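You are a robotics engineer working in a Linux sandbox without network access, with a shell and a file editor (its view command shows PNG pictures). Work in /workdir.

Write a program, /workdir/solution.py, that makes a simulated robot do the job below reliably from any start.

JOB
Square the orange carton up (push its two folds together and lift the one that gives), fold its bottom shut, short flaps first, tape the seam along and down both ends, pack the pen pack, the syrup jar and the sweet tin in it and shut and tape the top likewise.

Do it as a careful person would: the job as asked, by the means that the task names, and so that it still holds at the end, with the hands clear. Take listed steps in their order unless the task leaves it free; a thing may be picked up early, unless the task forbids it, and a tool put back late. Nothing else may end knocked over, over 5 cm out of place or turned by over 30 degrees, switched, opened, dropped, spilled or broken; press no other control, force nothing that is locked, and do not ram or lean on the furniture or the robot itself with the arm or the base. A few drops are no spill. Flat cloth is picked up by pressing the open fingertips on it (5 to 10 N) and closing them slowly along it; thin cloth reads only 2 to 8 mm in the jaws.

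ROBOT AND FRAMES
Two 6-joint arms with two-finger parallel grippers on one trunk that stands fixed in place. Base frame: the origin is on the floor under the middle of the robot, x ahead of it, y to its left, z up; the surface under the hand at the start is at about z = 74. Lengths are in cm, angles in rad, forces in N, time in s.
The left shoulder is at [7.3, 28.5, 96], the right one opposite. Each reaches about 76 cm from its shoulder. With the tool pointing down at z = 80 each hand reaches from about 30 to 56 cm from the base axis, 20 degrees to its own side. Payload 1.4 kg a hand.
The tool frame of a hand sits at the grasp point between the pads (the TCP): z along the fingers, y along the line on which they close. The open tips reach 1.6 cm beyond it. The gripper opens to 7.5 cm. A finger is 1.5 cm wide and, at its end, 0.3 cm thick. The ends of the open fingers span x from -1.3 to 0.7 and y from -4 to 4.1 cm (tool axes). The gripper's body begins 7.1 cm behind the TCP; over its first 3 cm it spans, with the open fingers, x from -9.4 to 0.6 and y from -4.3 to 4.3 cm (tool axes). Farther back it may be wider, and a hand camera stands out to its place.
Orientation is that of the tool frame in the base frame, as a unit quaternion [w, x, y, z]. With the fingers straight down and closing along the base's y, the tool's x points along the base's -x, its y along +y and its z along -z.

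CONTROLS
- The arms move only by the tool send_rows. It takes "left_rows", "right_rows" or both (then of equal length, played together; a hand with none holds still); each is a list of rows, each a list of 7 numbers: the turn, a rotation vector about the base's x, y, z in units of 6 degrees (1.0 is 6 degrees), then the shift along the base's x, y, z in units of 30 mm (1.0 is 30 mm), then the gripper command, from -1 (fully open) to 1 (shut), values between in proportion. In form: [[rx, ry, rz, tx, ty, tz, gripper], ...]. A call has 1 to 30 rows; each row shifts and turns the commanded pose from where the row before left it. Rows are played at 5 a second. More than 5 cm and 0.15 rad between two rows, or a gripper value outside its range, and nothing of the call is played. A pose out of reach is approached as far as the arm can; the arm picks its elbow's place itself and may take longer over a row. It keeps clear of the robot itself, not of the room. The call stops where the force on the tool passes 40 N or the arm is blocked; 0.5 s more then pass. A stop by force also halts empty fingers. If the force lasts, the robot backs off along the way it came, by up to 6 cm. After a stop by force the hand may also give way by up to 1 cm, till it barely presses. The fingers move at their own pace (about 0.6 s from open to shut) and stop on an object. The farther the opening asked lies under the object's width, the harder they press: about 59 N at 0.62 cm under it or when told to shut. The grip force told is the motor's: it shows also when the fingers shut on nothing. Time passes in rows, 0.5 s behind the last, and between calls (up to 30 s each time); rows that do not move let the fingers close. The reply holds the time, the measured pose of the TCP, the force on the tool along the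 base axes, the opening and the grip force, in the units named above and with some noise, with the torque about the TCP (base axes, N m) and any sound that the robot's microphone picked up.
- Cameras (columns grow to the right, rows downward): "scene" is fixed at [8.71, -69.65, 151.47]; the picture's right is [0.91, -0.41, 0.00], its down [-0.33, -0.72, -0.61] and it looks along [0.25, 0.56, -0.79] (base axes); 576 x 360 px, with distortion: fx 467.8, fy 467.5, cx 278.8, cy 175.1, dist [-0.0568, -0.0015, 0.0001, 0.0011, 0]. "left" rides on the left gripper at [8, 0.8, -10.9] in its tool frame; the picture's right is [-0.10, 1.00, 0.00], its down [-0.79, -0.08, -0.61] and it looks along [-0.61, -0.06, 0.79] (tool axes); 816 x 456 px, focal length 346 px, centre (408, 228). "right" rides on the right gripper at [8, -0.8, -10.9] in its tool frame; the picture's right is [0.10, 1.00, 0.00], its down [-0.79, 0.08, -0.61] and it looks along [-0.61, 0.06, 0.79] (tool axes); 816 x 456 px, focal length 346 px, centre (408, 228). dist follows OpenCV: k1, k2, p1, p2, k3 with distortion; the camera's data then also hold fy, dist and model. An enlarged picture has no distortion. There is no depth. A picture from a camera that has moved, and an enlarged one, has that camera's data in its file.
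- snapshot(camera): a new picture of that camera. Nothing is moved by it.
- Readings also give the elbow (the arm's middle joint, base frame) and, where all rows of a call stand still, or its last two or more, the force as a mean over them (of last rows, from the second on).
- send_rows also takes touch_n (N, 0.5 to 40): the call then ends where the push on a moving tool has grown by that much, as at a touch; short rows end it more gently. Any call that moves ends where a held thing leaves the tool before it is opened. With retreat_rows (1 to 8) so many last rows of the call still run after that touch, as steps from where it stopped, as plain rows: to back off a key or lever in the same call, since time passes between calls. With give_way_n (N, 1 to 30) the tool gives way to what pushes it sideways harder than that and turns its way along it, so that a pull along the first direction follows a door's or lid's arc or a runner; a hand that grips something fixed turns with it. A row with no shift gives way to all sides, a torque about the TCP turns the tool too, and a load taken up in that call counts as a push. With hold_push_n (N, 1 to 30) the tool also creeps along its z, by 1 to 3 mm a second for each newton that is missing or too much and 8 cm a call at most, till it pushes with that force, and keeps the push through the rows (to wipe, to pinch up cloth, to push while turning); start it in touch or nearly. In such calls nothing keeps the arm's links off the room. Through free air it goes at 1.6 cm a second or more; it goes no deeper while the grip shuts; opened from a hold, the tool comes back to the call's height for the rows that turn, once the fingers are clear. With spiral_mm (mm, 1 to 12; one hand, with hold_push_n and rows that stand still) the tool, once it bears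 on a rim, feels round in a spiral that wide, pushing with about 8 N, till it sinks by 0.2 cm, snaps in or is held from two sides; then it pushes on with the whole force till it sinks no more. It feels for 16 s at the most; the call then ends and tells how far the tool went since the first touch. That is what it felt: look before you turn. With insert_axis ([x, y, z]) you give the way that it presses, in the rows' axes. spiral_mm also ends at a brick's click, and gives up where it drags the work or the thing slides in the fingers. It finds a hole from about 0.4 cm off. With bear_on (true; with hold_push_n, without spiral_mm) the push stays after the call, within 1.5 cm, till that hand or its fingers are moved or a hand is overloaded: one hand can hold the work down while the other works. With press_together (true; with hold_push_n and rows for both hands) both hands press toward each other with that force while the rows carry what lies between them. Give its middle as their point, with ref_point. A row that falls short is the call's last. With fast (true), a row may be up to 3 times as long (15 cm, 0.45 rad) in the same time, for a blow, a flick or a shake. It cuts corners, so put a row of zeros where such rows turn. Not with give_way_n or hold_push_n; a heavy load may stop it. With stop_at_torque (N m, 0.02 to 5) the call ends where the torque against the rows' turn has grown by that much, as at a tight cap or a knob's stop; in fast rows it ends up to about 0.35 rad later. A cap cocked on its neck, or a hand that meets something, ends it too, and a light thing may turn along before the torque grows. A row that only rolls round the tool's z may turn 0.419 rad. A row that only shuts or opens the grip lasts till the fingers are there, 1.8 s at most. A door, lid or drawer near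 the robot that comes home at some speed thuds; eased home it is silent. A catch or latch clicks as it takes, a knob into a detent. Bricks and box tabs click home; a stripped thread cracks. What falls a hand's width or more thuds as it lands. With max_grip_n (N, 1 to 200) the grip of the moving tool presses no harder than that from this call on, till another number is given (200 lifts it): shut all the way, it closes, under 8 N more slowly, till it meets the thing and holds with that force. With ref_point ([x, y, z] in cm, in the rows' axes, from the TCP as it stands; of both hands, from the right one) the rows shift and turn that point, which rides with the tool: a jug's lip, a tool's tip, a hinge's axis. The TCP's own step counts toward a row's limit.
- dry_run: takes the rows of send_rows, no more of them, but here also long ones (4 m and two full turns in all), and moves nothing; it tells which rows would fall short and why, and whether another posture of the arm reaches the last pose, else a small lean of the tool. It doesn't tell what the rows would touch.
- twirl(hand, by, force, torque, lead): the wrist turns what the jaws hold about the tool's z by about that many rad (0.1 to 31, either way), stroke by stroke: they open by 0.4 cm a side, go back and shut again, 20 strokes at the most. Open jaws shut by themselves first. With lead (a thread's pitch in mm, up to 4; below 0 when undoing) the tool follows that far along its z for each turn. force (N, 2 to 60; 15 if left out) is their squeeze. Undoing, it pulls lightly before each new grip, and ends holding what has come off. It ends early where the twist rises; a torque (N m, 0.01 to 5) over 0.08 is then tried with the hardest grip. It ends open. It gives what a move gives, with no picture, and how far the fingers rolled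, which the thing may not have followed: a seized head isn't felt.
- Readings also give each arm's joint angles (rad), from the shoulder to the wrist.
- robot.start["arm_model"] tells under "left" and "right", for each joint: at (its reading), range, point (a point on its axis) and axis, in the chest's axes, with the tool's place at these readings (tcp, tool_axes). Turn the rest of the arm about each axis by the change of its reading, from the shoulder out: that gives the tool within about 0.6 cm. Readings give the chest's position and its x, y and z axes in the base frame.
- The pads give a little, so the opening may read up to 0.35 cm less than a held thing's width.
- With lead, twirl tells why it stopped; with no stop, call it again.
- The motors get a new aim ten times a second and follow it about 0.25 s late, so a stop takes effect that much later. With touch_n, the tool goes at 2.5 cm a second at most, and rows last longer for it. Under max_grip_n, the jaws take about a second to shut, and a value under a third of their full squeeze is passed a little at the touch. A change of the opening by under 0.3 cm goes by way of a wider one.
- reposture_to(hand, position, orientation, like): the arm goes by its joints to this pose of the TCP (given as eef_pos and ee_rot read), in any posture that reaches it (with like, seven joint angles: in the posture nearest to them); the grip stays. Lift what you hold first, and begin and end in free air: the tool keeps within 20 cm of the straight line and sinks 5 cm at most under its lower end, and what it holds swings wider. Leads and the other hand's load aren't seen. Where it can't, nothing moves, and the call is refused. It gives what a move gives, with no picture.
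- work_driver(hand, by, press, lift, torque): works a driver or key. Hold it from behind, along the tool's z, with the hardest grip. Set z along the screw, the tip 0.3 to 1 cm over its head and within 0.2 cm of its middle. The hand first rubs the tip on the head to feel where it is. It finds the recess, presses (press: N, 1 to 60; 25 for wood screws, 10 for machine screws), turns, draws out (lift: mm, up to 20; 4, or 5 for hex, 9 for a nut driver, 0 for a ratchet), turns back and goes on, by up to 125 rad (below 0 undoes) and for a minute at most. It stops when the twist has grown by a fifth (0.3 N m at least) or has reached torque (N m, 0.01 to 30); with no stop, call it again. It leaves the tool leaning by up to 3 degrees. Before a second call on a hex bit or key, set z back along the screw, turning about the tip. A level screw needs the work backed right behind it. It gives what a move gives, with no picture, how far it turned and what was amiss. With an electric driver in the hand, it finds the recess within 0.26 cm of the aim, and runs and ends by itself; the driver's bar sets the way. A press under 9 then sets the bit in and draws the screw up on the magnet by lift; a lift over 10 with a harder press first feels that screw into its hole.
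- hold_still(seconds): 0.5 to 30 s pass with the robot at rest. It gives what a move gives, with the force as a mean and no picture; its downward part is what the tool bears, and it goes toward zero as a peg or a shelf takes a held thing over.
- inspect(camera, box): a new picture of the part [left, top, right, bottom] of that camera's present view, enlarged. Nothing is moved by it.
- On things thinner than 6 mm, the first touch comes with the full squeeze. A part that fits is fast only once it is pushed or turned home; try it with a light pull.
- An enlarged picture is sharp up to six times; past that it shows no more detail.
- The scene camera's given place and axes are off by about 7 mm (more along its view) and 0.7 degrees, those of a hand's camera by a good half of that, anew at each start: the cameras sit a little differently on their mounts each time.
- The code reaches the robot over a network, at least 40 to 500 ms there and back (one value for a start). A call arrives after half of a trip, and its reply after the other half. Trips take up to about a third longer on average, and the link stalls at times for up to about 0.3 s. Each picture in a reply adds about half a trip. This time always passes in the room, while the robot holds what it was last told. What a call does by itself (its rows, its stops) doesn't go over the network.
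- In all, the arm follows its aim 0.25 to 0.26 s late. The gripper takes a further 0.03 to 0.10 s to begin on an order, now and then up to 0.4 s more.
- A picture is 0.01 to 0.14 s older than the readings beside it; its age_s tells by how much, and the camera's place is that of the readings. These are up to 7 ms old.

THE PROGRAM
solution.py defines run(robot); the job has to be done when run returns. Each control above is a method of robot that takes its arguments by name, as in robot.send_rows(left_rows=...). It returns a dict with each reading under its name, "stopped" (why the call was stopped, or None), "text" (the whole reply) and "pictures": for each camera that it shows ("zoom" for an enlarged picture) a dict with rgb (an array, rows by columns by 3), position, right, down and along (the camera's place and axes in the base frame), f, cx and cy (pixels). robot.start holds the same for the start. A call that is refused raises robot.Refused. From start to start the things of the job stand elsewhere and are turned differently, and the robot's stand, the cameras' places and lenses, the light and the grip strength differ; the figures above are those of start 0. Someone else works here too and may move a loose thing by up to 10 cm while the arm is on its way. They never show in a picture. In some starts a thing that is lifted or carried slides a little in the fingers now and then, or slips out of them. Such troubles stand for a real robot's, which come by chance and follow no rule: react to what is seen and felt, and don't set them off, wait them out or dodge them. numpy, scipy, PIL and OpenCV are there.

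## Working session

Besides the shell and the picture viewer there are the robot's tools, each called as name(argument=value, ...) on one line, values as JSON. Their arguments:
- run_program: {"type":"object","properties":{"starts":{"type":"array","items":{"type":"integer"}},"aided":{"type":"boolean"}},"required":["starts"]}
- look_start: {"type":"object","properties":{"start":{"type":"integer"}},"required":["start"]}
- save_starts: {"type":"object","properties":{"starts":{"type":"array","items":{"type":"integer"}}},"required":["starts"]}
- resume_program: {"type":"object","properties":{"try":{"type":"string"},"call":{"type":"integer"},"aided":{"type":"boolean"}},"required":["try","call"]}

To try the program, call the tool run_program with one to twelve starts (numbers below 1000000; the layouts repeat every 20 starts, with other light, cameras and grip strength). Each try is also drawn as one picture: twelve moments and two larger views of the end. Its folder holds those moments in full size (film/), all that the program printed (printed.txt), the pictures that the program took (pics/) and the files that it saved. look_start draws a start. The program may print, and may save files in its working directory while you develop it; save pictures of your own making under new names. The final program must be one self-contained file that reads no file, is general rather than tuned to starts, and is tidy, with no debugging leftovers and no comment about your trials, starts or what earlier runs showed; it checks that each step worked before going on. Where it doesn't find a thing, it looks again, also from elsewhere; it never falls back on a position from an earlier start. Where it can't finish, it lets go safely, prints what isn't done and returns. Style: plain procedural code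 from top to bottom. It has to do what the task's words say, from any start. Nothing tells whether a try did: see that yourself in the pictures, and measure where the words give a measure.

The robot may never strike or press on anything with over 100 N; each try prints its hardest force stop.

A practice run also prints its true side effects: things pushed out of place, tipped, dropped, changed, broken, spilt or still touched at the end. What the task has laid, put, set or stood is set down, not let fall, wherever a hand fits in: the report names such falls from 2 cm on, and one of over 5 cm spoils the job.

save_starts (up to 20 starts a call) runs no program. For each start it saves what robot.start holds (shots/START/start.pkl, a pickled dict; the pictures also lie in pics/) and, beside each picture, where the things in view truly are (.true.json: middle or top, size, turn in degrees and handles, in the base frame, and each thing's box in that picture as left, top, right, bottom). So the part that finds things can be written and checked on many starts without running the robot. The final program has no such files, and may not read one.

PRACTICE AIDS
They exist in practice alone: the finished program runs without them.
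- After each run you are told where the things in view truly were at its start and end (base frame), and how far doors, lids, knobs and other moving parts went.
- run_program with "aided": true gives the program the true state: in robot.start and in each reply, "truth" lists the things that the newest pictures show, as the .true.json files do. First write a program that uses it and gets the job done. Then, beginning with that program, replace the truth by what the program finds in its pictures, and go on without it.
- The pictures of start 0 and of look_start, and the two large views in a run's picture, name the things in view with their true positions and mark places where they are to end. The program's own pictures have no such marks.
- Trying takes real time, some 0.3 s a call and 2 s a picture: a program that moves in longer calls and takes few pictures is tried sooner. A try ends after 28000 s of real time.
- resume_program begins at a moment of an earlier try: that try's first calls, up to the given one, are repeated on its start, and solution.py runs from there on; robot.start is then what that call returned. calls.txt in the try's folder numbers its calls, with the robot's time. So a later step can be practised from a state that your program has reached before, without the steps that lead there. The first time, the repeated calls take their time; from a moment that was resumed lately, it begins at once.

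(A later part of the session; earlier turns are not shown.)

```bash
cd /workdir && ls && wc -l src/* dev/*.py && cat mk
```

```text
dev
lg
mk
pics
runs
sheet
shots
solution.py
src
start0
v
  362 src/1_arm.py
   15 src/2_see.py
  611 src/3_job.py
   12 dev/calls.py
   35 dev/camerr.py
    8 dev/e_pack.py
    6 dev/e_up.py
    8 dev/ed.py
   34 dev/exp_full.py
   12 dev/fitbody.py
   40 dev/fitcol.py
   52 dev/geo.py
   64 dev/harness.py
  111 dev/kin.py
   16 dev/kin0.py
    7 dev/looks.py
   42 dev/mock.py
   19 dev/reach1.py
   16 dev/reach2.py
    9 dev/reach3.py
   23 dev/s1.py
   18 dev/s2.py
   13 dev/s3.py
   26 dev/s4.py
   21 dev/s5.py
   20 dev/s6.py
   32 dev/s7.py
   26 dev/s8.py
   16 dev/sum.py
   16 dev/t.py
   13 dev/top.py
   32 dev/truth.py
  224 dev/xlib.py
 1959 total
#!/usr/bin/env python3
# mk [rundir mark]: experiment() from stdin -> solution.py
import sys,glob,pickle,base64,ast,os
res=''
if len(sys.argv)>2:
    m=pickle.load(open(glob.glob('/workdir/runs/%s*/log.pkl'%sys.argv[1])[0],'rb'))['marks'][sys.argv[2]]
    res=base64.b64encode(m).decode();print('resume at call',pickle.loads(m)['n'])
fs=sorted(glob.glob('/workdir/src/*.py'))+['/workdir/dev/harness.py']+(['/workdir/dev/truth.py'] if os.environ.get('TRUTH','1')=='1' else [])
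s=''.join(open(f).read() for f in fs)+'\nRESUME=%r\n'%res+sys.stdin.read()
ast.parse(s);open('/workdir/solution.py','w').write(s)
```

```bash
cd /workdir && cat src/1_arm.py
```

```text
"""Erects a flat carton, tapes its bottom, packs three goods and tapes its top.

Lengths are in cm and forces in N; angles are in degrees, joint angles in rad. A pose is a pair (position, axes) of a TCP.
The arms are soft, so a push is made by commanding a pose as far beyond the contact as the joints will give.
"""
import itertools
import re

import cv2
import numpy as np
from scipy.spatial.transform import Rotation

X, Y, Z = np.eye(3)
TABLE = 74.0
HANDS = ("left", "right")
SIDE = {"left": 1, "right": -1}

LOW = np.array([-2.58, -1.536, 0.035, -1.536, 0.035, -2.059])
HIGH = np.array([2.58, 2.059, 3.054, 1.536, 3.107, 2.059])
STIFFNESS = np.array([8000, 8000, 8000, 1000, 1000, 1000])
UPPER_ARM, FOREARM, CRANK = 26.4, np.hypot(24.5, 6.0), np.arctan2(6.0, 24.5)
WRIST_TO_TCP = np.array([4.4, 0, 16.63])
TIP, OPEN = 1.6, 7.5

# Both hands and the tape gun reach every side of a carton that stands here with its seam at this heading.
WORK_PLACE, WORK_SEAM = np.array([40.0, 1.0, 0.0]), -26.0
FLAT_PLACE = np.array([38.0, -10.0, 0.0])
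# Half length, half width and height of the room that the carton takes in each posture.
BULK = {"flat": (13, 18, 1.3), "tube": (13, 9, 21.5), "inverted": (11, 8, 26.2), "on end": (10, 8, 21.5), "upright": (11, 8, 19)}
# Height of the hinges of the upper long flaps.
RIM = {"inverted": 92.65, "upright": 85.45}
# Each wall's heading from the seam, its distance from the middle and the height of its flap's hinge over the rim.
WALLS = {"far": (0, 10.6, -0.35), "near": (180, 10.6, -0.35), "left": (90, 7.8, 0), "right": (-90, 7.8, 0)}
# Length, width and height.
GOODS = {"pen pack": (13.0, 4.5, 2.2), "syrup jar": (4.8, 4.8, 3.8), "sweet tin": (5.2, 5.2, 2.8)}
# The gun's frame lies where its handle is gripped: x towards the nose, z up when it lies on the table.
GUN, GUN_LEVEL, GUN_WEIGHT = "tape gun", 76.9, 4.3
GUN_ROLL, GUN_ROLLER, GUN_MASS = np.array([9.1, 2.85, 0]), np.array([19.9, -3.0, 0]), np.array([8.0, 1.7, 0])

state = {}
carton = {}
things = {}


class Trouble(Exception):
    """A step did not work, and may be tried again."""


class Defeat(Exception):
    """The job cannot be finished."""


# ---------------------------------------------------------------- geometry

def vec(*values):
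    return np.array(values, float)


def unit(v):
    return v / np.linalg.norm(v)


def sin(degrees):
    return np.sin(np.radians(degrees))


def cos(degrees):
    return np.cos(np.radians(degrees))


def heading(degrees):
    return vec(cos(degrees), sin(degrees), 0)


def bearing(v):
    return np.degrees(np.arctan2(v[1], v[0]))


def wrap(degrees, period=360):
    return (degrees + period / 2) % period - period / 2


def spin(axis, angle):
    """The turn by an angle in rad about a unit axis."""
    x, y, z = axis
    cross = np.array([[0, -z, y], [z, 0, -x], [-y, x, 0]])
    return np.eye(3) + np.sin(angle) * cross + (1 - np.cos(angle)) * cross @ cross


def turn(axis, degrees):
    return spin(axis, np.radians(degrees))


def rotvec(axes):
    return Rotation.from_matrix(axes).as_rotvec()


def rotmat(v):
    return Rotation.from_rotvec(v).as_matrix()


def down(yaw):
    """Tool axes with the fingers down and the camera on the side away from the heading yaw."""
    return turn(Z, yaw) @ np.diag([-1.0, 1.0, -1.0])


def slant(way, lean, yaw):
    """The axes down(yaw), leant so that the fingers point towards the heading way."""
    return turn(heading(way + 90), -lean) @ down(yaw)


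def tip_at(point, axes):
    return point - axes[:, 2] * TIP, axes


def shifted(pose, shift):
    return pose[0] + shift, pose[1]


# ---------------------------------------------------------------- the arms

def shoulder(hand):
    return vec(6, 30 * SIDE[hand], 96)


def chain(hand, q):
    """The elbow, the end of the forearm and the pose at these joint angles."""
    swivel = spin(Z, q[0])
    elbow = shoulder(hand) + swivel @ (2 * X + spin(Y, q[1])[:, 2] * UPPER_ARM)
    forearm = elbow + swivel @ spin(Y, q[1] + q[2] - CRANK)[:, 2] * FOREARM
    wrist = swivel @ spin(Y, q[1] + q[2] + q[3])
    axes = wrist @ spin(X, q[4] - np.pi / 2) @ spin(Z, q[5])
    return elbow, forearm, (forearm + wrist[:, 2] * 7.4 + axes @ WRIST_TO_TCP, axes)


def pose_of(hand, q):
    return chain(hand, q)[2]


def joints_for(hand, pose):
    wrist = pose[0] - pose[1] @ WRIST_TO_TCP - shoulder(hand)
    swivel = np.arctan2(wrist[1], wrist[0])
    axes = spin(Z, -swivel) @ pose[1]
    pitch = (np.arctan2(axes[0, 2], axes[2, 2]) + 1) % (2 * np.pi) - 1
    out, up = np.hypot(*wrist[:2]) - 2 - 7.4 * np.sin(pitch), wrist[2] - 7.4 * np.cos(pitch)
    stretch = (out ** 2 + up ** 2 - UPPER_ARM ** 2 - FOREARM ** 2) / (2 * UPPER_ARM * FOREARM)
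    bend = np.arccos(np.clip(stretch, -1, 1))
    lift = np.arctan2(out, up) - np.arctan2(FOREARM * np.sin(bend), UPPER_ARM + FOREARM * np.cos(bend))
    return vec(swivel, lift, bend + CRANK - np.sqrt(2 * max(stretch - 1, 0)), pitch - lift - bend - CRANK,
               np.arccos(np.clip(axes[1, 2], -1, 1)), np.arctan2(axes[1, 0], axes[1, 1]))


def leeway(hand, pose):
    """How far (rad) the arm is from a joint's end or from full stretch; below 0 the pose is out of reach."""
    q = joints_for(hand, pose)
    return min((q - LOW).min(), (HIGH - q).min(), q[2] - CRANK - 0.15)


def loaded(hand, pose, *loads):
    """The pose to command so that the soft arm stands at pose while it exerts these (force, point) loads."""
    q = joints_for(hand, pose)
    position, axes = pose_of(hand, q)
    torque = np.zeros(6)
    for joint, nudge in enumerate(np.eye(6) * 1e-4):
        moved, turned = pose_of(hand, q + nudge)
        for force, point in loads:
            torque[joint] += force @ (moved - position + (turned - axes) @ axes.T @ (point - pose[0])) * 1e4
    moved, turned = pose_of(hand, np.clip(q + torque / STIFFNESS, LOW, HIGH))
    return pose[0] + moved - position, turned @ axes.T @ pose[1]


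def pushing(hand, point, axes, force):
    """A step that holds the fingertips at a point while they push with a force."""
    return {hand: loaded(hand, tip_at(point, axes), (force, point))}


def hand_balls(pose, gap):
    """Balls (x, y, z, radius) that cover the fingers, the gripper, its camera and the wrist."""
    balls = [(8, 0, -10.9, 2.2), (4, 0, -12, 1.2), (-4.4, 0, -11, 4), (-4.4, 0, -17, 5)]
    for side in (-1, 1):
        balls += [(0, side * (gap / 2 + 0.2), 1, 0.6), (-0.5, side * (gap / 2 + 0.5), -1.5, 1.1), (-1.5, side * (gap / 2 + 0.8), -4.5, 2),
                  (-0.7, side * 3, -8.4, 1.8), (-8.1, side * 3, -8.4, 1.8)]
    return placed(np.array(balls), pose)


def placed(balls, pose):
    return np.c_[pose[0] + balls[:, :3] @ pose[1].T, balls[:, 3]]


def arm_balls(hand, q):
    elbow, forearm, pose = chain(hand, q)
    links = [(*(elbow + (forearm - elbow) * k / 3), 5.5) for k in range(4)]
    return np.vstack([hand_balls(pose, state["gap"][hand]), placed(state["load"][hand], pose), links])


def ball_gaps(balls, others):
    return (np.linalg.norm(balls[:, None, :3] - others[None, :, :3], axis=2) - others[None, :, 3]).min(axis=1, initial=99) - balls[:, 3]


def box_gaps(balls, centre, half, axes=np.eye(3)):
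    beyond = np.abs((balls[:, :3] - centre) @ axes) - half
    return np.linalg.norm(np.maximum(beyond, 0), axis=1) + np.minimum(beyond.max(axis=1), 0) - balls[:, 3]


def clearances(balls, others):
    """How far each ball is from what lies on the table, the robot's plate and mast, the back of the table, the carton and other balls."""
    return np.array([balls[:, 2] - balls[:, 3] - TABLE - 4,
                     box_gaps(balls, vec(0, 0, 90), vec(15, 45, 2)),
                     box_gaps(balls, vec(-10, 0, 120), vec(8, 10, 40)),
                     box_gaps(balls, vec(66, -25, 86), vec(2, 38, 17), turn(Y, 36)),
                     box_gaps(balls, carton.get("centre", WORK_PLACE) + Z * TABLE, BULK[carton.get("posture", "flat")], turn(Z, carton.get("seam", 0))),
                     ball_gaps(balls, others) - 1])


# ---------------------------------------------------------------- moving

def call(control, **arguments):
    try:
        reply = getattr(state["robot"], control)(**arguments)
    except state["robot"].Refused as refusal:
        raise Trouble(f"{control} was refused: {refusal}")
    if "left_eef_pos" in reply:
        state["reply"] = reply
    state["heard"] += str(reply.get("heard", ""))
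    return reply


def measured(hand):
    w, x, y, z = state["reply"][hand + "_ee_rot"]
    return vec(*state["reply"][hand + "_eef_pos"]), Rotation.from_quat([x, y, z, w]).as_matrix()


def fingertip(hand):
    position, axes = measured(hand)
    return position + axes[:, 2] * TIP


def opening(hand):
    return state["reply"][hand + "_finger_gap"]


def between(a, b, share):
    return a[0] + (b[0] - a[0]) * share, rotmat(rotvec(b[1] @ a[1].T) * share) @ a[1]


def apart(a, b):
    """The distance and the angle (rad) between two poses."""
    return vec(np.linalg.norm(b[0] - a[0]), np.linalg.norm(rotvec(b[1] @ a[1].T)))


def play(paths, **options):
    """Sends one call of rows, each a (pose, gap), and keeps track of the commanded poses."""
    rows, before = {}, dict(state["pose"])
    for hand, path in paths.items():
        poses = [before[hand]] + [pose for pose, _ in path]
        rows[hand + "_rows"] = [np.r_[rotvec(b[1] @ a[1].T) / np.radians(6), (b[0] - a[0]) / 3, 1 - 2 * gap / OPEN].tolist()
                                for a, (b, gap) in zip(poses, path)]
    reply = call("send_rows", **rows, **options)
    for hand, path in paths.items():
        state["pose"][hand], state["gap"][hand] = path[-1]
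    short = [text for key, text in reply.items() if "out of reach" in key]
    if reply["stopped"] or short:
        for hand in paths:
            state["pose"][hand] = measured(hand)
            state["adrift"].add(hand)
        if not reply["stopped"]:
            row = int(re.search(r"\d+", short[0]).group())
            for hand, path in paths.items():
                state["pose"][hand] = between(path[row - 2][0] if row > 1 else before[hand], path[row - 1][0], 0.5)
        raise Trouble(reply["stopped"] or short[0])


def move(*steps, gaps=None, pace=2.0, **options):
    """Moves along straight lines through steps, each a dict of poses by hand, at pace cm a row.

    gaps gives by hand the opening of the fingers, or a list of openings, one for each step.
    """
    last = dict(state["pose"])
    paths = {hand: [] for hand in HANDS if any(hand in step for step in steps)}
    openings = {hand: np.broadcast_to((gaps or {}).get(hand, state["gap"][hand]), len(steps)) for hand in paths}
    for k, step in enumerate(steps):
        count = int(max((apart(last[hand], pose) / (pace, min(0.05 * pace, 0.14))).max() for hand, pose in step.items())) + 1
        for hand, path in paths.items():
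            path += [(between(last[hand], step.get(hand, last[hand]), (i + 1) / count), openings[hand][k]) for i in range(count)]
        last.update(step)
    for hand, path in paths.items():
        if min(leeway(hand, pose) for pose, _ in path) < min(leeway(hand, state["pose"][hand]), 0) - 0.03:
            raise Trouble(f"the {hand} hand cannot reach that far")
    for first in range(0, max(len(path) for path in paths.values()), 30):
        play({hand: path[first:first + 30] for hand, path in paths.items()}, **options)


def set_fingers(hand, gap, squeeze=200):
    call("send_rows", **{hand + "_rows": [[0] * 6 + [1 - 2 * gap / OPEN]] * 2}, max_grip_n=squeeze)
    state["gap"][hand] = gap


def joint_path(hand, *corners):
    """Joint angles along straight lines through the corners, a row apart; a loaded hand goes slower."""
    path, row = [], vec(4.4, 0.13) * (0.75 if len(state["load"][hand]) else 1)
    for a, b in zip(corners, corners[1:]):
        poses = [pose_of(hand, q) for q in np.linspace(a, b, 5)]
        count = 4 * max((apart(*pair) / row).max() for pair in zip(poses, poses[1:]))
        path += list(np.linspace(a, b, int(count) + 2)[1:])
    return path


def plan(hand, joints, goal):
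    """A path of joint angles that keeps clear of things: straight if it can be, else by way of the best of many detours."""
    start, other = joints[hand], HANDS[hand == "left"]
    others = np.vstack([arm_balls(other, joints[other]), [(*shoulder(h), 3) for h in HANDS]])
    ends = [clearances(arm_balls(hand, q), others) for q in (start, goal)]

    def intrusion(path):
        total = 0
        for q in path:
            wanted = np.minimum(4, np.minimum(ends[0] + 6 * np.abs(q - start).max(), ends[1] + 6 * np.abs(q - goal).max()))
            total += ((wanted - clearances(arm_balls(hand, q), others)).max(axis=1, initial=0) ** 2).sum()
            total += 50 * (np.abs(joints_for(hand, pose_of(hand, q)) - q).max() > 0.01)
        return total

    random = np.random.default_rng(0)
    via, best = (start + goal) / 2, joint_path(hand, start, goal)
    least = intrusion(best)
    for _ in range(150):
        if least < 1:
            break
        trial = np.clip(via + random.normal(size=6) * random.uniform(0.05, 0.45), LOW + vec(0.1, 0.3, 0.5, 0.1, 0.1, 0.1), HIGH - 0.1)
        path = joint_path(hand, start, trial, goal)
        depth = intrusion(path)
        if depth + 0.2 * len(path) < least + 0.2 * len(best):
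            via, best, least = trial, path, depth
    return best


def travel(step, gaps=None):
    """Takes the hands through free air to their poses: together if they keep clear of each other, else in turn."""
    paths, joints = {}, {hand: joints_for(hand, state["pose"][hand]) for hand in HANDS}
    for hand, pose in step.items():
        if leeway(hand, pose) < -0.02:
            raise Trouble(f"the {hand} hand cannot reach that far")
        paths[hand] = plan(hand, joints, joints_for(hand, pose))
        joints[hand] = paths[hand][-1]
    rows = [{hand: path[min(k, len(path) - 1)] for hand, path in paths.items()} for k in range(max(map(len, paths.values())))]
    if len(paths) == 2:
        room = [ball_gaps(*[arm_balls(hand, q) for hand, q in row.items()]).min() for row in rows]
        if min(room) < min(8, room[0], room[-1]):
            rows = [{hand: q} for hand, path in paths.items() for q in path]
    move(*[{hand: pose_of(hand, q) for hand, q in row.items()} for row in rows], gaps=gaps, pace=4.8)


def settle(step):
    """Travels with open hands to poses away from the work; after a stop, this also puts the commanded poses right."""
    pending = {hand: pose for hand, pose in step.items() if apart(state["pose"][hand], pose).max() > 0.01 or state["gap"][hand] < OPEN}
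    if pending:
        travel(pending, gaps=dict.fromkeys(pending, OPEN))
    for hand in state["adrift"] & set(step):
        position, axes = step[hand]
        call("reposture_to", hand=hand, position=position.tolist(), orientation=np.roll(Rotation.from_matrix(axes).as_quat(), 1).tolist())
        state["adrift"].remove(hand)
```

```bash
cd /workdir && cat src/2_see.py dev/truth.py dev/harness.py
```

```text
# ---------------------------------------------------------------- seeing

def looking(target, way, dip, distance):
    """The pose in which the hand's camera sees the target between the open fingers, looking towards the heading way and down by dip."""
    axes = slant(way, 62 - dip, way)
    return target - (heading(way) * cos(dip) - Z * sin(dip)) * distance - axes @ vec(8, 0, -10.9), axes


# The two cameras see the work place from directions at right angles; the survey poses overlook the whole table.
WATCH = {"left": looking(WORK_PLACE + Z * 85, -32, 40, 42), "right": looking(WORK_PLACE + Z * 85, 58, 40, 42)}
SURVEYS = [{"left": looking(vec(46, 2, TABLE), -40, 47, 54), "right": looking(vec(44, -32, TABLE), 25, 47, 52)},
           {"left": looking(vec(42, 8, TABLE), 10, 55, 42), "right": looking(vec(42, -70, TABLE), -40, 47, 54)},
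           {"left": looking(vec(34, 8, TABLE), 20, 55, 42), "right": looking(vec(38, -58, TABLE), -10, 55, 42)}]


def begin(robot):
    state.update(robot=robot, reply=robot.start, heard="", skew=0, adrift=set(), load={hand: np.zeros((0, 4)) for hand in HANDS})
    state["pose"] = {hand: measured(hand) for hand in HANDS}
    state["gap"] = dict.fromkeys(HANDS, OPEN)
    state["scene"] = {key: value for key, value in robot.start["pictures"]["scene"].items() if key != "rgb"}
def _thing(name):
    t = DEV['truth'][name]; c = vec(*t['centre'][:2], 0)
    things[name] = (c + turn(Z, t['yaw']) @ vec(-5.5, -2, 0), t['yaw']) if name == GUN else (c, t['yaw'] if name == 'pen pack' else 0)
def _keep(kind, pic, **kw):
    DEV['looks'].append(dict(kind=kind, n=DEV['n'], pic={**pic, 'rgb': cv2.imencode('.png', pic['rgb'])[1]}, carton=dict(carton), things=dict(things), truth=dict(DEV['truth']), seen=set(DEV['seen']), pose={h: measured(h) for h in HANDS}, gap={h: opening(h) for h in HANDS}, **kw))
def look_closely(hand, name):
    _keep('close', call('snapshot', camera=hand)['pictures'][hand], hand=hand, name=name)
    if name in DEV['seen']: _thing(name)
    return name in DEV['seen']
def keep_view(hand, kind):
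    _keep(kind, call('snapshot', camera=hand)['pictures'][hand], hand=hand); return DEV['seen']
def find(*names):
    names = set(names)
    for k, poses in enumerate(SURVEYS):
        hands = [h for h in HANDS if any((n == GUN) == (h == 'right') for n in names) or DEV['n'] < 9]
        if not hands: break
        settle({h: poses[h] for h in hands})
        for h in hands:
            for n in keep_view(h, 'survey') & names:
                _thing(n); names.remove(n); print(n[:3], things[n][0][:2], things[n][1])
    if names: raise Trouble(f'not found {names}')
def locate_carton(*postures):
    settle(SURVEYS[0] if carton['posture'] == 'flat' else WATCH)
    DEV['fresh'] = keep_view('left', 'carton') | keep_view('right', 'carton')
    if 'flat' in postures: carton['posture'] = 'flat' if DEV['truth']['back wall']['now'] > 170 else 'tube'
    carton.update(truth_carton()); DEV['looks'][-1]['true'] = dict(carton); print(show(carton))
def rest(): settle(WATCH)

# ================================================================ development harness
import time, base64, pickle, builtins, traceback
np.set_printoptions(precision=1, suppress=True, linewidth=200)
DEV = {'n': 0, 'truth': {}, 'seen': set(), 'log': [], 'looks': [], 'marks': {}}
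def print(*a):
    open('log.txt', 'a').write('%d ' % DEV['n'] + ' '.join(str(np.round(x, 2)) if isinstance(x, float) else str(x) for x in a) + '\n')
def _note(r):
    if r.get('truth'):
        DEV['seen'] = set()
        for t in r['truth']:
            n = t['name'].replace('orange carton ', '').replace('red ', ''); DEV['truth'][n] = t; DEV['seen'].add(n)
_call = call
def call(control, **a):
    DEV['n'] += 1
    r = _call(control, **a); _note(r)
    DEV['log'].append({'n': DEV['n'], 'control': control, 'by': [f.name for f in traceback.extract_stack()[-7:-1]], **{k: v for k, v in r.items() if k not in ('pictures', 'text')}})
    odd = {k: v for k, v in r.items() if v and not k.startswith(('left_', 'right_', 'time', 'chest', 'text', 'pictures', 'truth', 'stops so', 'left joints', 'right joints')) and not (k == 'heard' and set(v.split(', ')) <= {'rip'})}
    if odd: print('  !', DEV['log'][-1]['by'][-4:], str(odd)[:230])
    return r
def truth_carton():
    T = DEV['truth']; p = carton['posture']; a = vec(*T['orange carton']['centre']); yaw = T['orange carton']['yaw']; out = {}
    P = lambda n: vec(*T[n]['centre'])
    if p == 'flat':
        return {'centre': (a + heading(yaw) * 7.5) * (1, 1, 0), 'seam': wrap(yaw + 90), **({'wall': T['left wall']['now'], 'tilt': T['orange carton'].get('tilt', 0), 'base': str(P('right wall'))} if DEV.get('film') else {})}
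    c = (a + P('back wall')) / 2 if {'orange carton', 'back wall'} <= DEV['fresh'] else (P('left wall') + P('right wall')) / 2
    if p in ('tube', 'on end'):
        seam = wrap(yaw + 90, 180)
        if p == 'on end': c = c - heading(seam) * 3.5
    else:
        seam = wrap(yaw, 180); k = ' bottom flap' if p == 'inverted' else ' top flap'
        out = {w: T[n + k]['now'] for w, n in zip(('left', 'right', 'far', 'near'), ('front', 'back') + (('left', 'right') if p == 'inverted' else ('right', 'left')))}
    return {'centre': c * (1, 1, 0), 'seam': seam, 'shear': T['back wall']['now'] - 90, **out}
def show(c): return f"{c.get('posture', '')[:3]} {c['centre'][:2]} " + ' '.join(f"{k[:2]}{round(float(c[k]))}" for k in ('seam', 'shear', 'wall', 'tilt', *WALLS) if k in c and round(float(c[k])))
def mark(name):
    DEV['marks'][name] = pickle.dumps({'state': {k: v for k, v in state.items() if k not in ('robot', 'reply')}, 'carton': carton, 'things': things, 'n': DEV['n'], 'truth': DEV['truth'],
        'reply': {k: v for k, v in state['reply'].items() if k.startswith(('left_', 'right_'))}})
    print('==', name, '%ds' % state['reply'].get('time_s', 0), time.strftime('%T'))
def run(robot):
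    try:
        if RESUME:
            d = pickle.loads(base64.b64decode(RESUME)); state.update(d['state'], robot=robot, reply=d['reply']); carton.update(d['carton']); things.update(d['things']); DEV.update(n=d['n'], truth=d['truth'])
        else:
            _note(robot.start); begin(robot)
        experiment()
    except Exception as e:
        print('EXC', repr(e), [f'{f.name}:{f.lineno}' for f in traceback.extract_tb(e.__traceback__)][1:])
    finally:
        pickle.dump({k: DEV[k] for k in ('log', 'looks', 'marks')}, open('log.pkl', 'wb'))
_move = move
def peek(tag='', size=42, cam=None):
    c = state['scene']; p = carton['centre'] + Z * 88; q = np.array([c['right'], c['down'], c['along']]) @ (p - c['position']); u, v = q[:2] / q[2] * c['f'] + [c['cx'], c['cy']]; w = min(180, size * c['f'] / q[2] / 2)
    u = np.clip(u, w * 1.6, 576 - w * 1.6); v = np.clip(v, w, 360 - w)
    call('inspect', camera='scene', box=[int(u - w * 1.6), int(v - w), int(u + w * 1.6), int(v + w)]); DEV['fresh'] = DEV['seen']
    print(tag, show(truth_carton()), *[f"{h[0]} {(fingertip(h) - spot(0, 0, RIM.get(carton['posture'], 74))) @ turn(Z, carton['seam'])} F{vec(*state['reply'][h + '_ft_force']) @ turn(Z, carton['seam'])}" for h in HANDS])
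    if cam: call('snapshot', camera=cam)
def move(*steps, gaps=None, **k):
    if not DEV.get('film') or traceback.extract_stack()[-2].name == 'travel': return _move(*steps, gaps=gaps, **k)
    for i, s in enumerate(steps):
        _move(s, gaps={h: np.broadcast_to(g, len(steps))[i] for h, g in (gaps or {}).items()}, **k); peek(cam=DEV.get('cam'))
def steps(a=0, b=99):
    for k, (what, f) in list(enumerate(STAGES))[a:b + 1]:
        mark(str(k)); f()
    mark('end')
```

```bash
cd /workdir && sed -n 1,330p src/3_job.py
```

```text
# ---------------------------------------------------------------- picking things up

def outline(name, place, yaw):
    """Balls that cover a loose thing lying at a place."""
    if name == GUN:
        balls = [(x, 0, 0, 2) for x in (-8, -4, 0)] + [(*GUN_ROLL, 6), (16, -2, 0, 3), (*GUN_ROLLER, 3)]
        return placed(np.array(balls, float), (place + Z * GUN_LEVEL, turn(Z, yaw)))
    length, width, height = GOODS[name]
    balls = [(x * (length - width) / 2, 0, height - 2, width / 2 + 0.3) for x in (-1, 0, 1)]
    return placed(np.array(balls), (place + Z * TABLE, turn(Z, yaw)))


def neighbours(name):
    return np.vstack([np.zeros((0, 4))] + [outline(other, *things[other]) for other in things if other != name])


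def grip_pose(name, place, yaw, lean, roll=0):
    """The pose that grips a thing on the table across the heading yaw, leant forwards by lean and sideways by roll."""
    axes = turn(heading(yaw), roll) @ slant(yaw, lean, yaw)
    if name == GUN:
        return place + Z * GUN_LEVEL, axes
    height = max(GOODS[name][2] - 1.4, 1.3) + 1.2 * abs(sin(roll))
    return place + Z * (TABLE + height) - axes[:, 2] * 1.0, axes


def grip_merit(hand, name, pose):
    """Above 0 if the hand can come down to this pose and clears the robot and the other things; more is better, up to 1."""
    reach = min(leeway(hand, pose), leeway(hand, shifted(pose, Z * 7))) * 6
    if reach < 0:
        return reach - 3
    balls = hand_balls(pose, OPEN)
    return min(1, reach, ball_gaps(balls, neighbours(name)).min() + 0.3, 2 * box_gaps(balls, vec(0, 0, 82), vec(15, 45, 10)).min() - 4.6)


def grip_yaws(hand, name, place, yaw):
    """The headings across which a thing can be gripped."""
    if name in (GUN, "pen pack"):
        return [yaw, yaw + 180]
    return bearing(place - shoulder(hand)) + vec(*sorted(range(-100, 101, 10), key=abs))


def best_grip(hand, name, place, yaw, lean, roll=0):
    """The merit and the heading of the best grip at this lean."""
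    merits = [(grip_merit(hand, name, grip_pose(name, place, way, lean, roll)), way) for way in grip_yaws(hand, name, place, yaw)]
    return max(merits, key=lambda pair: pair[0])


def take(hand, name, choose):
    """Grips a thing where it is seen from close by; choose(place, yaw) gives the pose that grips it."""
    for _ in range(5):
        pose = choose(*things[name])
        travel({hand: shifted(pose, Z * (6 if name == GUN else 4.5))}, gaps={hand: OPEN})
        place, yaw = things[name]
        if not look_closely(hand, name):
            find(name)
        elif np.linalg.norm(things[name][0] - place) < 1.2 and abs(wrap(things[name][1] - yaw, 180)) < 12:
            break
    else:
        raise Trouble(f"the {name} is not where it was seen")
    swivel = turn(Z, wrap(things[name][1] - yaw, 180))
    pose = things[name][0] + swivel @ (pose[0] - place), swivel @ pose[1]
    move({hand: shifted(pose, Z * 3.5)}, {hand: shifted(pose, Z * 1.5)}, pace=1.5)
    lag = np.clip(state["pose"][hand][0] - measured(hand)[0], -0.6, 0.6)
    move({hand: shifted(pose, lag)}, pace=1)
    set_fingers(hand, 0, 200 if name == GUN else 30)
    print("grip", name, opening(hand))
    if not 1.7 < opening(hand) < (2.8 if name == GUN else 6):
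        raise Trouble(f"the fingers missed the {name}")
    if name == GUN:
        state.setdefault("gun home", things[GUN])
    balls, state["origin"] = outline(name, *things[name]), (name, pose)
    state["load"][hand] = np.c_[(balls[:, :3] - pose[0]) @ pose[1], balls[:, 3]]
    return pose


def let_go(hand, gap=OPEN):
    set_fingers(hand, gap)
    state["load"][hand] = np.zeros((0, 4))


def carrying(hand, name, pose):
    """A step to a pose that allows for the weight of the gun, if that is what the hand holds."""
    if name != GUN:
        return {hand: pose}
    return {hand: loaded(hand, pose, (Z * GUN_WEIGHT, placed(state["load"][hand], pose)[2:5, :3].mean(axis=0)))}


def lower(hand, name, pose):
    """Sets a held thing down on the table, lets it go and lifts the hand."""
    travel(carrying(hand, name, shifted(pose, Z * 6)))
    move(carrying(hand, name, shifted(pose, Z)), {hand: shifted(pose, Z * -0.5)}, pace=1)
    let_go(hand)
    move({hand: shifted(pose, Z * 7)})


def shift_grip(hand, name, place, yaw, goal):
    """The merit of the best way to move a thing to goal, and the poses in which it is picked up and set down."""
    best = (-99, None, None)
    for roll, lean in itertools.product((0, 6, -6, 12, -12), sorted(range(-42, 50, 7), key=abs)):
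        ease = 1 - abs(lean) / 150 - abs(roll) / 20
        if ease <= best[0]:
            continue
        if name == GUN:
            ways = [(yaw + flip, goal[1] + flip) for flip in (0, 180)]
        else:
            ways = [(best_grip(hand, name, place, yaw, lean, roll)[1], best_grip(hand, name, *goal, lean)[1])]
        for here, there in ways:
            poses = grip_pose(name, place, here, lean, roll), grip_pose(name, goal[0], there, lean)
            merit = min(grip_merit(hand, name, pose) for pose in poses)
            best = max(best, (min(merit, merit * ease), *poses), key=lambda choice: choice[0])
    return best


def shift(hand, name, goal):
    """Picks a thing up and sets it down at goal, a (place, yaw)."""
    poses = []

    def choose(place, yaw):
        poses[:] = shift_grip(hand, name, place, yaw, goal)[1:]
        return poses[0]

    pose = take(hand, name, choose)
    move(carrying(hand, name, pose), carrying(hand, name, shifted(pose, Z * 6)))
    lower(hand, name, poses[1])
    things[name] = goal


def drag(touches, start, end, height):
    """Slides a flat thing over the table under the fingertips, from one (place, yaw) to another.

    touches gives for each hand how far to the left of the thing's middle it presses, and its axes.
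    """
    def point(share, offset):
        place, yaw = (a + (b - a) * share for a, b in zip(start, end))
        return place + heading(yaw + 90) * offset + Z * (TABLE + height)

    def step(share, rise, press, pull=0):
        return {hand: pushing(hand, point(share, offset) + Z * rise, axes, unit(point(1, offset) - point(0, offset) + Y * 1e-3) * pull - Z * press)[hand]
                for hand, (offset, axes) in touches.items()}

    travel(step(0, 5, 0), gaps=dict.fromkeys(touches, 1.5))
    move(step(0, 0, 0), step(0, 0, 5), pace=1)
    move(*[step(share, 0, 5, 2.5) for share in np.linspace(0, 1, 9)], step(1, 0, 3), step(1, 0, 0), step(1, 5, 0), pace=1.2)


# ---------------------------------------------------------------- making room

# For each good: how far the hand leans when it packs it, and where it goes along and across the carton.
PACKING = {"sweet tin": (40, 6.6, 3.6), "pen pack": (8.5, 1.5, -3.8), "syrup jar": (6, 0.8, 3.4)}


def parking_merit(name, place, yaw):
    """Above 0 if a good that lies here is clear of the work and of the others, and can be picked up for packing."""
    balls = outline(name, place, yaw)
    return min((box_gaps(balls, WORK_PLACE + Z * TABLE, vec(11, 8, 9), turn(Z, WORK_SEAM)).min() - 3.5) / 2,
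               (box_gaps(balls, vec(37, -10, TABLE), vec(17, 18, 9)).min() - 3) / 2,
               (box_gaps(balls, vec(39, 10, TABLE), vec(6, 4, 9)).min() - 1) / 2,
               (ball_gaps(balls, neighbours(name)).min() - 0.5) / 2,
               best_grip("left", name, place, yaw, PACKING[name][0])[0])


def parking_place(name):
    """The best free (place, yaw) on the left of the work, and its merit."""
    limit = max([20.5] + [things[good][0][1] for good in GOODS])
    yaws = (0, -30, -60) if name == "pen pack" else (0,)
    goals = [(vec(x, y, 0), yaw) for x in np.arange(27.5 + GOODS[name][0] / 2, 59, 2) for y in np.arange(limit, 12, -2) for yaw in yaws]
    merits = [parking_merit(name, *goal) - 0.005 * abs(goal[0][0] - 31 - PACKING[name][0] * 1.1) for goal in goals]
    return goals[np.argmax(merits)], max(merits)


def pull_closer(name, goal):
    """Drags a good that cannot be gripped where it lies some way towards where it can."""
    place, yaw = things[name]

    def merit(shift):
        room = min(ball_gaps(outline(name, place + shift * share, yaw), neighbours(name)).min() for share in (0.5, 1))
        return min(shift_grip("left", name, place + shift, yaw, goal)[0], 0.5) + 2 * min(room, 0) - np.linalg.norm(shift) / 100

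    end = place + max((heading(way) * distance for way in range(0, 181, 30) for distance in (7, 13)), key=merit)
    way = bearing(place - shoulder("left"))
    axes = max((slant(way, lean, way) for lean in range(10, 51, 10)), key=lambda axes: min(leeway("left", tip_at(place + Z * TABLE, axes)), 0.3))
    drag({"left": (0, axes)}, (place, yaw), (end, yaw), GOODS[name][2])
    find(*GOODS)


def park_next_good():
    """Moves one of the goods that are in the way: the one for which that is easiest."""
    choices = []
    for name in GOODS:
        if parking_merit(name, *things[name]) < 0:
            goal, merit = parking_place(name)
            choices.append((min(merit, shift_grip("left", name, *things[name], goal)[0], 0.3), name, goal))
    _, name, goal = max(choices, key=lambda choice: choice[0])
    if shift_grip("left", name, *things[name], goal)[0] < -1.5:
        pull_closer(name, goal)
    else:
        shift("left", name, goal)


def goods_parked():
    return all(parking_merit(name, *things[name]) >= 0 for name in GOODS)


def flat_in_place():
    return np.linalg.norm(carton["centre"] - FLAT_PLACE) < 2.5 and abs(carton["seam"]) < 7


def place_flat():
    """Slides the flat carton towards its place: with both hands, which can also turn it, once it is in reach of both."""
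    start = (carton["centre"], carton["seam"])
    if leeway("left", tip_at(spot(0, 11, TABLE), slant(-60, 30, 0))) > 0.2:
        drag({"left": (11, slant(-60, 30, 0)), "right": (-11, slant(60, 20, 0))}, start, (FLAT_PLACE, 0), 1.2)
    else:
        drag({"right": (0, slant(30, 10, 0))}, start, (FLAT_PLACE, carton["seam"]), 1.2)
    locate_carton()


# ---------------------------------------------------------------- squaring and turning the carton

def spot(along, across, height):
    """A point given from the middle of the carton: along its seam, to the left of it, and over the floor."""
    return carton["centre"] + turn(Z, carton["seam"]) @ vec(along, across, height)


def tool(way, lean, yaw):
    """slant() with its headings given from the carton's seam."""
    return slant(carton["seam"] + way, lean, carton["seam"] + yaw)


def square_up():
    """Pushes the left fold against the right hand, lifts it as it gives, and bends the walls over so that they spring back square."""
    across, table = heading(carton["seam"] + 90), dict.fromkeys(HANDS, TABLE)

    def stop(force, rise=0, slide=0, lean=40):
        weight = 3 + 0.4 * force if rise == 0 else 0
        return pushing("right", spot(0, slide - 19, table["right"] + rise), tool(90, lean, 0), across * 0.6 * force - Z * weight)

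    def poke(out, height, force=0):
        return pushing("left", spot(0, 18 + out, height), tool(-90, 40, 0), across * -force)

    travel({**stop(0, 4), **poke(1.5, TABLE + 4)}, gaps={"left": 0, "right": 0.75})
    move({**stop(0, 1), **poke(1.5, TABLE + 1)}, {**stop(0, -1.7), **poke(1.5, TABLE - 1.7)}, pace=1)
    table = {hand: fingertip(hand)[2] + 0.1 for hand in HANDS}
    height = table["left"] + 0.3
    for out in (1.5, 1.0, 0.6, 0):
        move({**stop(0), **poke(out, height)}, pace=1)
        height += 0.8 * (table["left"] + 0.15 - fingertip("left")[2])
    move(*[{**stop(force), **poke(-0.7, height, force)} for force in (0, 2, 4, 6)], pace=0.5)
    if (fingertip("left") - fingertip("right")) @ across < 35.5:
        raise Trouble("a fingertip rode over the carton's fold")
    hinge = (fingertip("left") - carton["centre"]) @ across - 21

    def fold(angle, force, slide=0, radius=21):
        point = spot(0, slide + hinge + radius * cos(angle), TABLE + 0.6 + radius * sin(angle))
        return pushing("left", point, tool(-90 + angle / 8, 40 + angle / 20, 0), unit(spot(0, slide - 19, TABLE) - point) * force)

    move(*[{**stop(force), **fold(angle, force)} for angle, force in ((10, 7), (10, 11), (10, 15), (10, 18), (10, 18), (20, 15), (30, 10))], pace=0.6)
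    if np.linalg.norm(fingertip("left") - fingertip("right")) < 33.5:
        raise Trouble("the fold slipped off the fingertips")
    move(*[{**stop(force), **fold(angle, force)} for angle, force in ((45, 8), (60, 6), (75, 4))], {**stop(2, 2.2), **fold(75, 3)}, pace=0.8)
    move({**stop(3, 2.2, 14, 50), **fold(75, 3, 14)}, {**stop(3, 2.2, 13.6, 55), **fold(90, 4, 14)}, {**stop(2, 2.2, 13, 55), **fold(110, 4, 14)}, pace=1)
    move(stop(0, 5, 6, 50), stop(0, 12, 0, 45))
    move(*[fold(angle, 3, 14) for angle in [122] + [137] * 15 + [125, 110, 95]], fold(80, 0, 14), fold(70, 0, 14, 24), pace=1)
    carton.update(posture="tube", centre=spot(0, hinge + 9, 0))
    locate_carton("flat", "tube")


def clamp(middle, seam, shear, roll, spread, force):
    """A step that presses the long walls between the edges of the pads: the open right hand steers, the shut left hand turns along."""
    across, aim = heading(seam + 90), max(seam, -15)
    reach = heading(seam + 90 - shear) * 7.6 + across * spread
    axes = {"left": turn(heading(aim + 90), roll / 2 - 24) @ slant(aim - 90, 58, aim - 90),
            "right": turn(Z, state["skew"]) @ turn(across, roll) @ slant(seam + 90, 58, seam + 90)}
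    return {hand: loaded(hand, (middle + reach * side - axes[hand] @ vec(-0.5, 0, TIP), axes[hand]), (unit(reach) * -side * force, middle + reach * side))
            for hand, side in SIDE.items()}


def carry(posture):
    """Lifts the carton between both hands and stands it square at the work place, with a quarter turn if its posture is to change."""
    half = {"tube": 10.85, "inverted": 13.1, "on end": 10.85, "upright": 9.5}
    turning = posture != carton["posture"]
    before = 9.5 if posture == "on end" else half[carton["posture"]]
    start, seam, shear = carton["centre"], carton["seam"], carton["shear"] * (not turning)

    def hold(share, rise, spread=0, force=6):
        angle = 90 * share * turning
        middle = start + (WORK_PLACE - start) * share + Z * (TABLE + rise + before * cos(angle) + half[posture] * sin(angle))
        return clamp(middle, seam + (WORK_SEAM - seam) * share, shear * (1 - share), angle - 32 * turning, spread, force)

    travel(hold(0, 0, 4.3, 0), gaps={"left": 0, "right": 6.5})
    move(hold(0, 0, 0.3, 0), hold(0, 0), pace=1)
    print("clamp", np.linalg.norm(fingertip("left") - fingertip("right")))
    if abs(np.linalg.norm(fingertip("left") - fingertip("right")) - 15.5) > 1.7:
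        raise Trouble("the hands did not close on the carton")
    move(*[hold(share, 2.5) for share in np.linspace(0, 1, 11 if turning else 5)], pace=1.2)
    print("held", np.linalg.norm(fingertip("left") - fingertip("right")))
    move(hold(1, -0.4), hold(1, -0.4, 0.3, 0), hold(1, 0, 4.3, 0), pace=0.8)
    candidates = {carton["posture"], posture}
    carton.update(posture=posture, centre=WORK_PLACE, seam=WORK_SEAM, shear=0)
    if turning:
        carton.update(dict.fromkeys(WALLS, 0))
    locate_carton(*candidates)
    if not turning:
        state["skew"] = np.clip(state["skew"] + 0.7 * (WORK_SEAM - carton["seam"]), -8, 8)


def in_place():
    return np.linalg.norm(carton["centre"] - WORK_PLACE) < 2.5 and abs(carton["seam"] - WORK_SEAM) < 8 and abs(carton["shear"] - 1) < 7


# ---------------------------------------------------------------- folding the flaps

# For each wall: the wall opposite, the hand that works on it, and that hand's attitude as tool() takes it.
FOLDING = {"far": ("near", "right", (92, 43, 68)), "near": ("far", "left", (-30, 38, -65)),
           "left": ("right", "left", (-55, 48, 10)), "right": ("left", "right", (90, 42, 90))}


def flap_point(wall, angle, radius):
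    """A point on the middle line of a flap that is folded in by an angle, and the way in which it folds on."""
    way, distance, drop = WALLS[wall]
    out = heading(carton["seam"] + way)
    return spot(0, 0, RIM[carton["posture"]] + drop + radius * cos(angle)) + out * (distance - radius * sin(angle)), -out * cos(angle) - Z * sin(angle)


def on_flap(wall, angle, radius, force=0):
    """A step that puts the shut fingers on the outside of a flap."""
    _, hand, attitude = FOLDING[wall]
    point, inward = flap_point(wall, angle, radius)
    return pushing(hand, point, tool(*attitude), inward * force)
```

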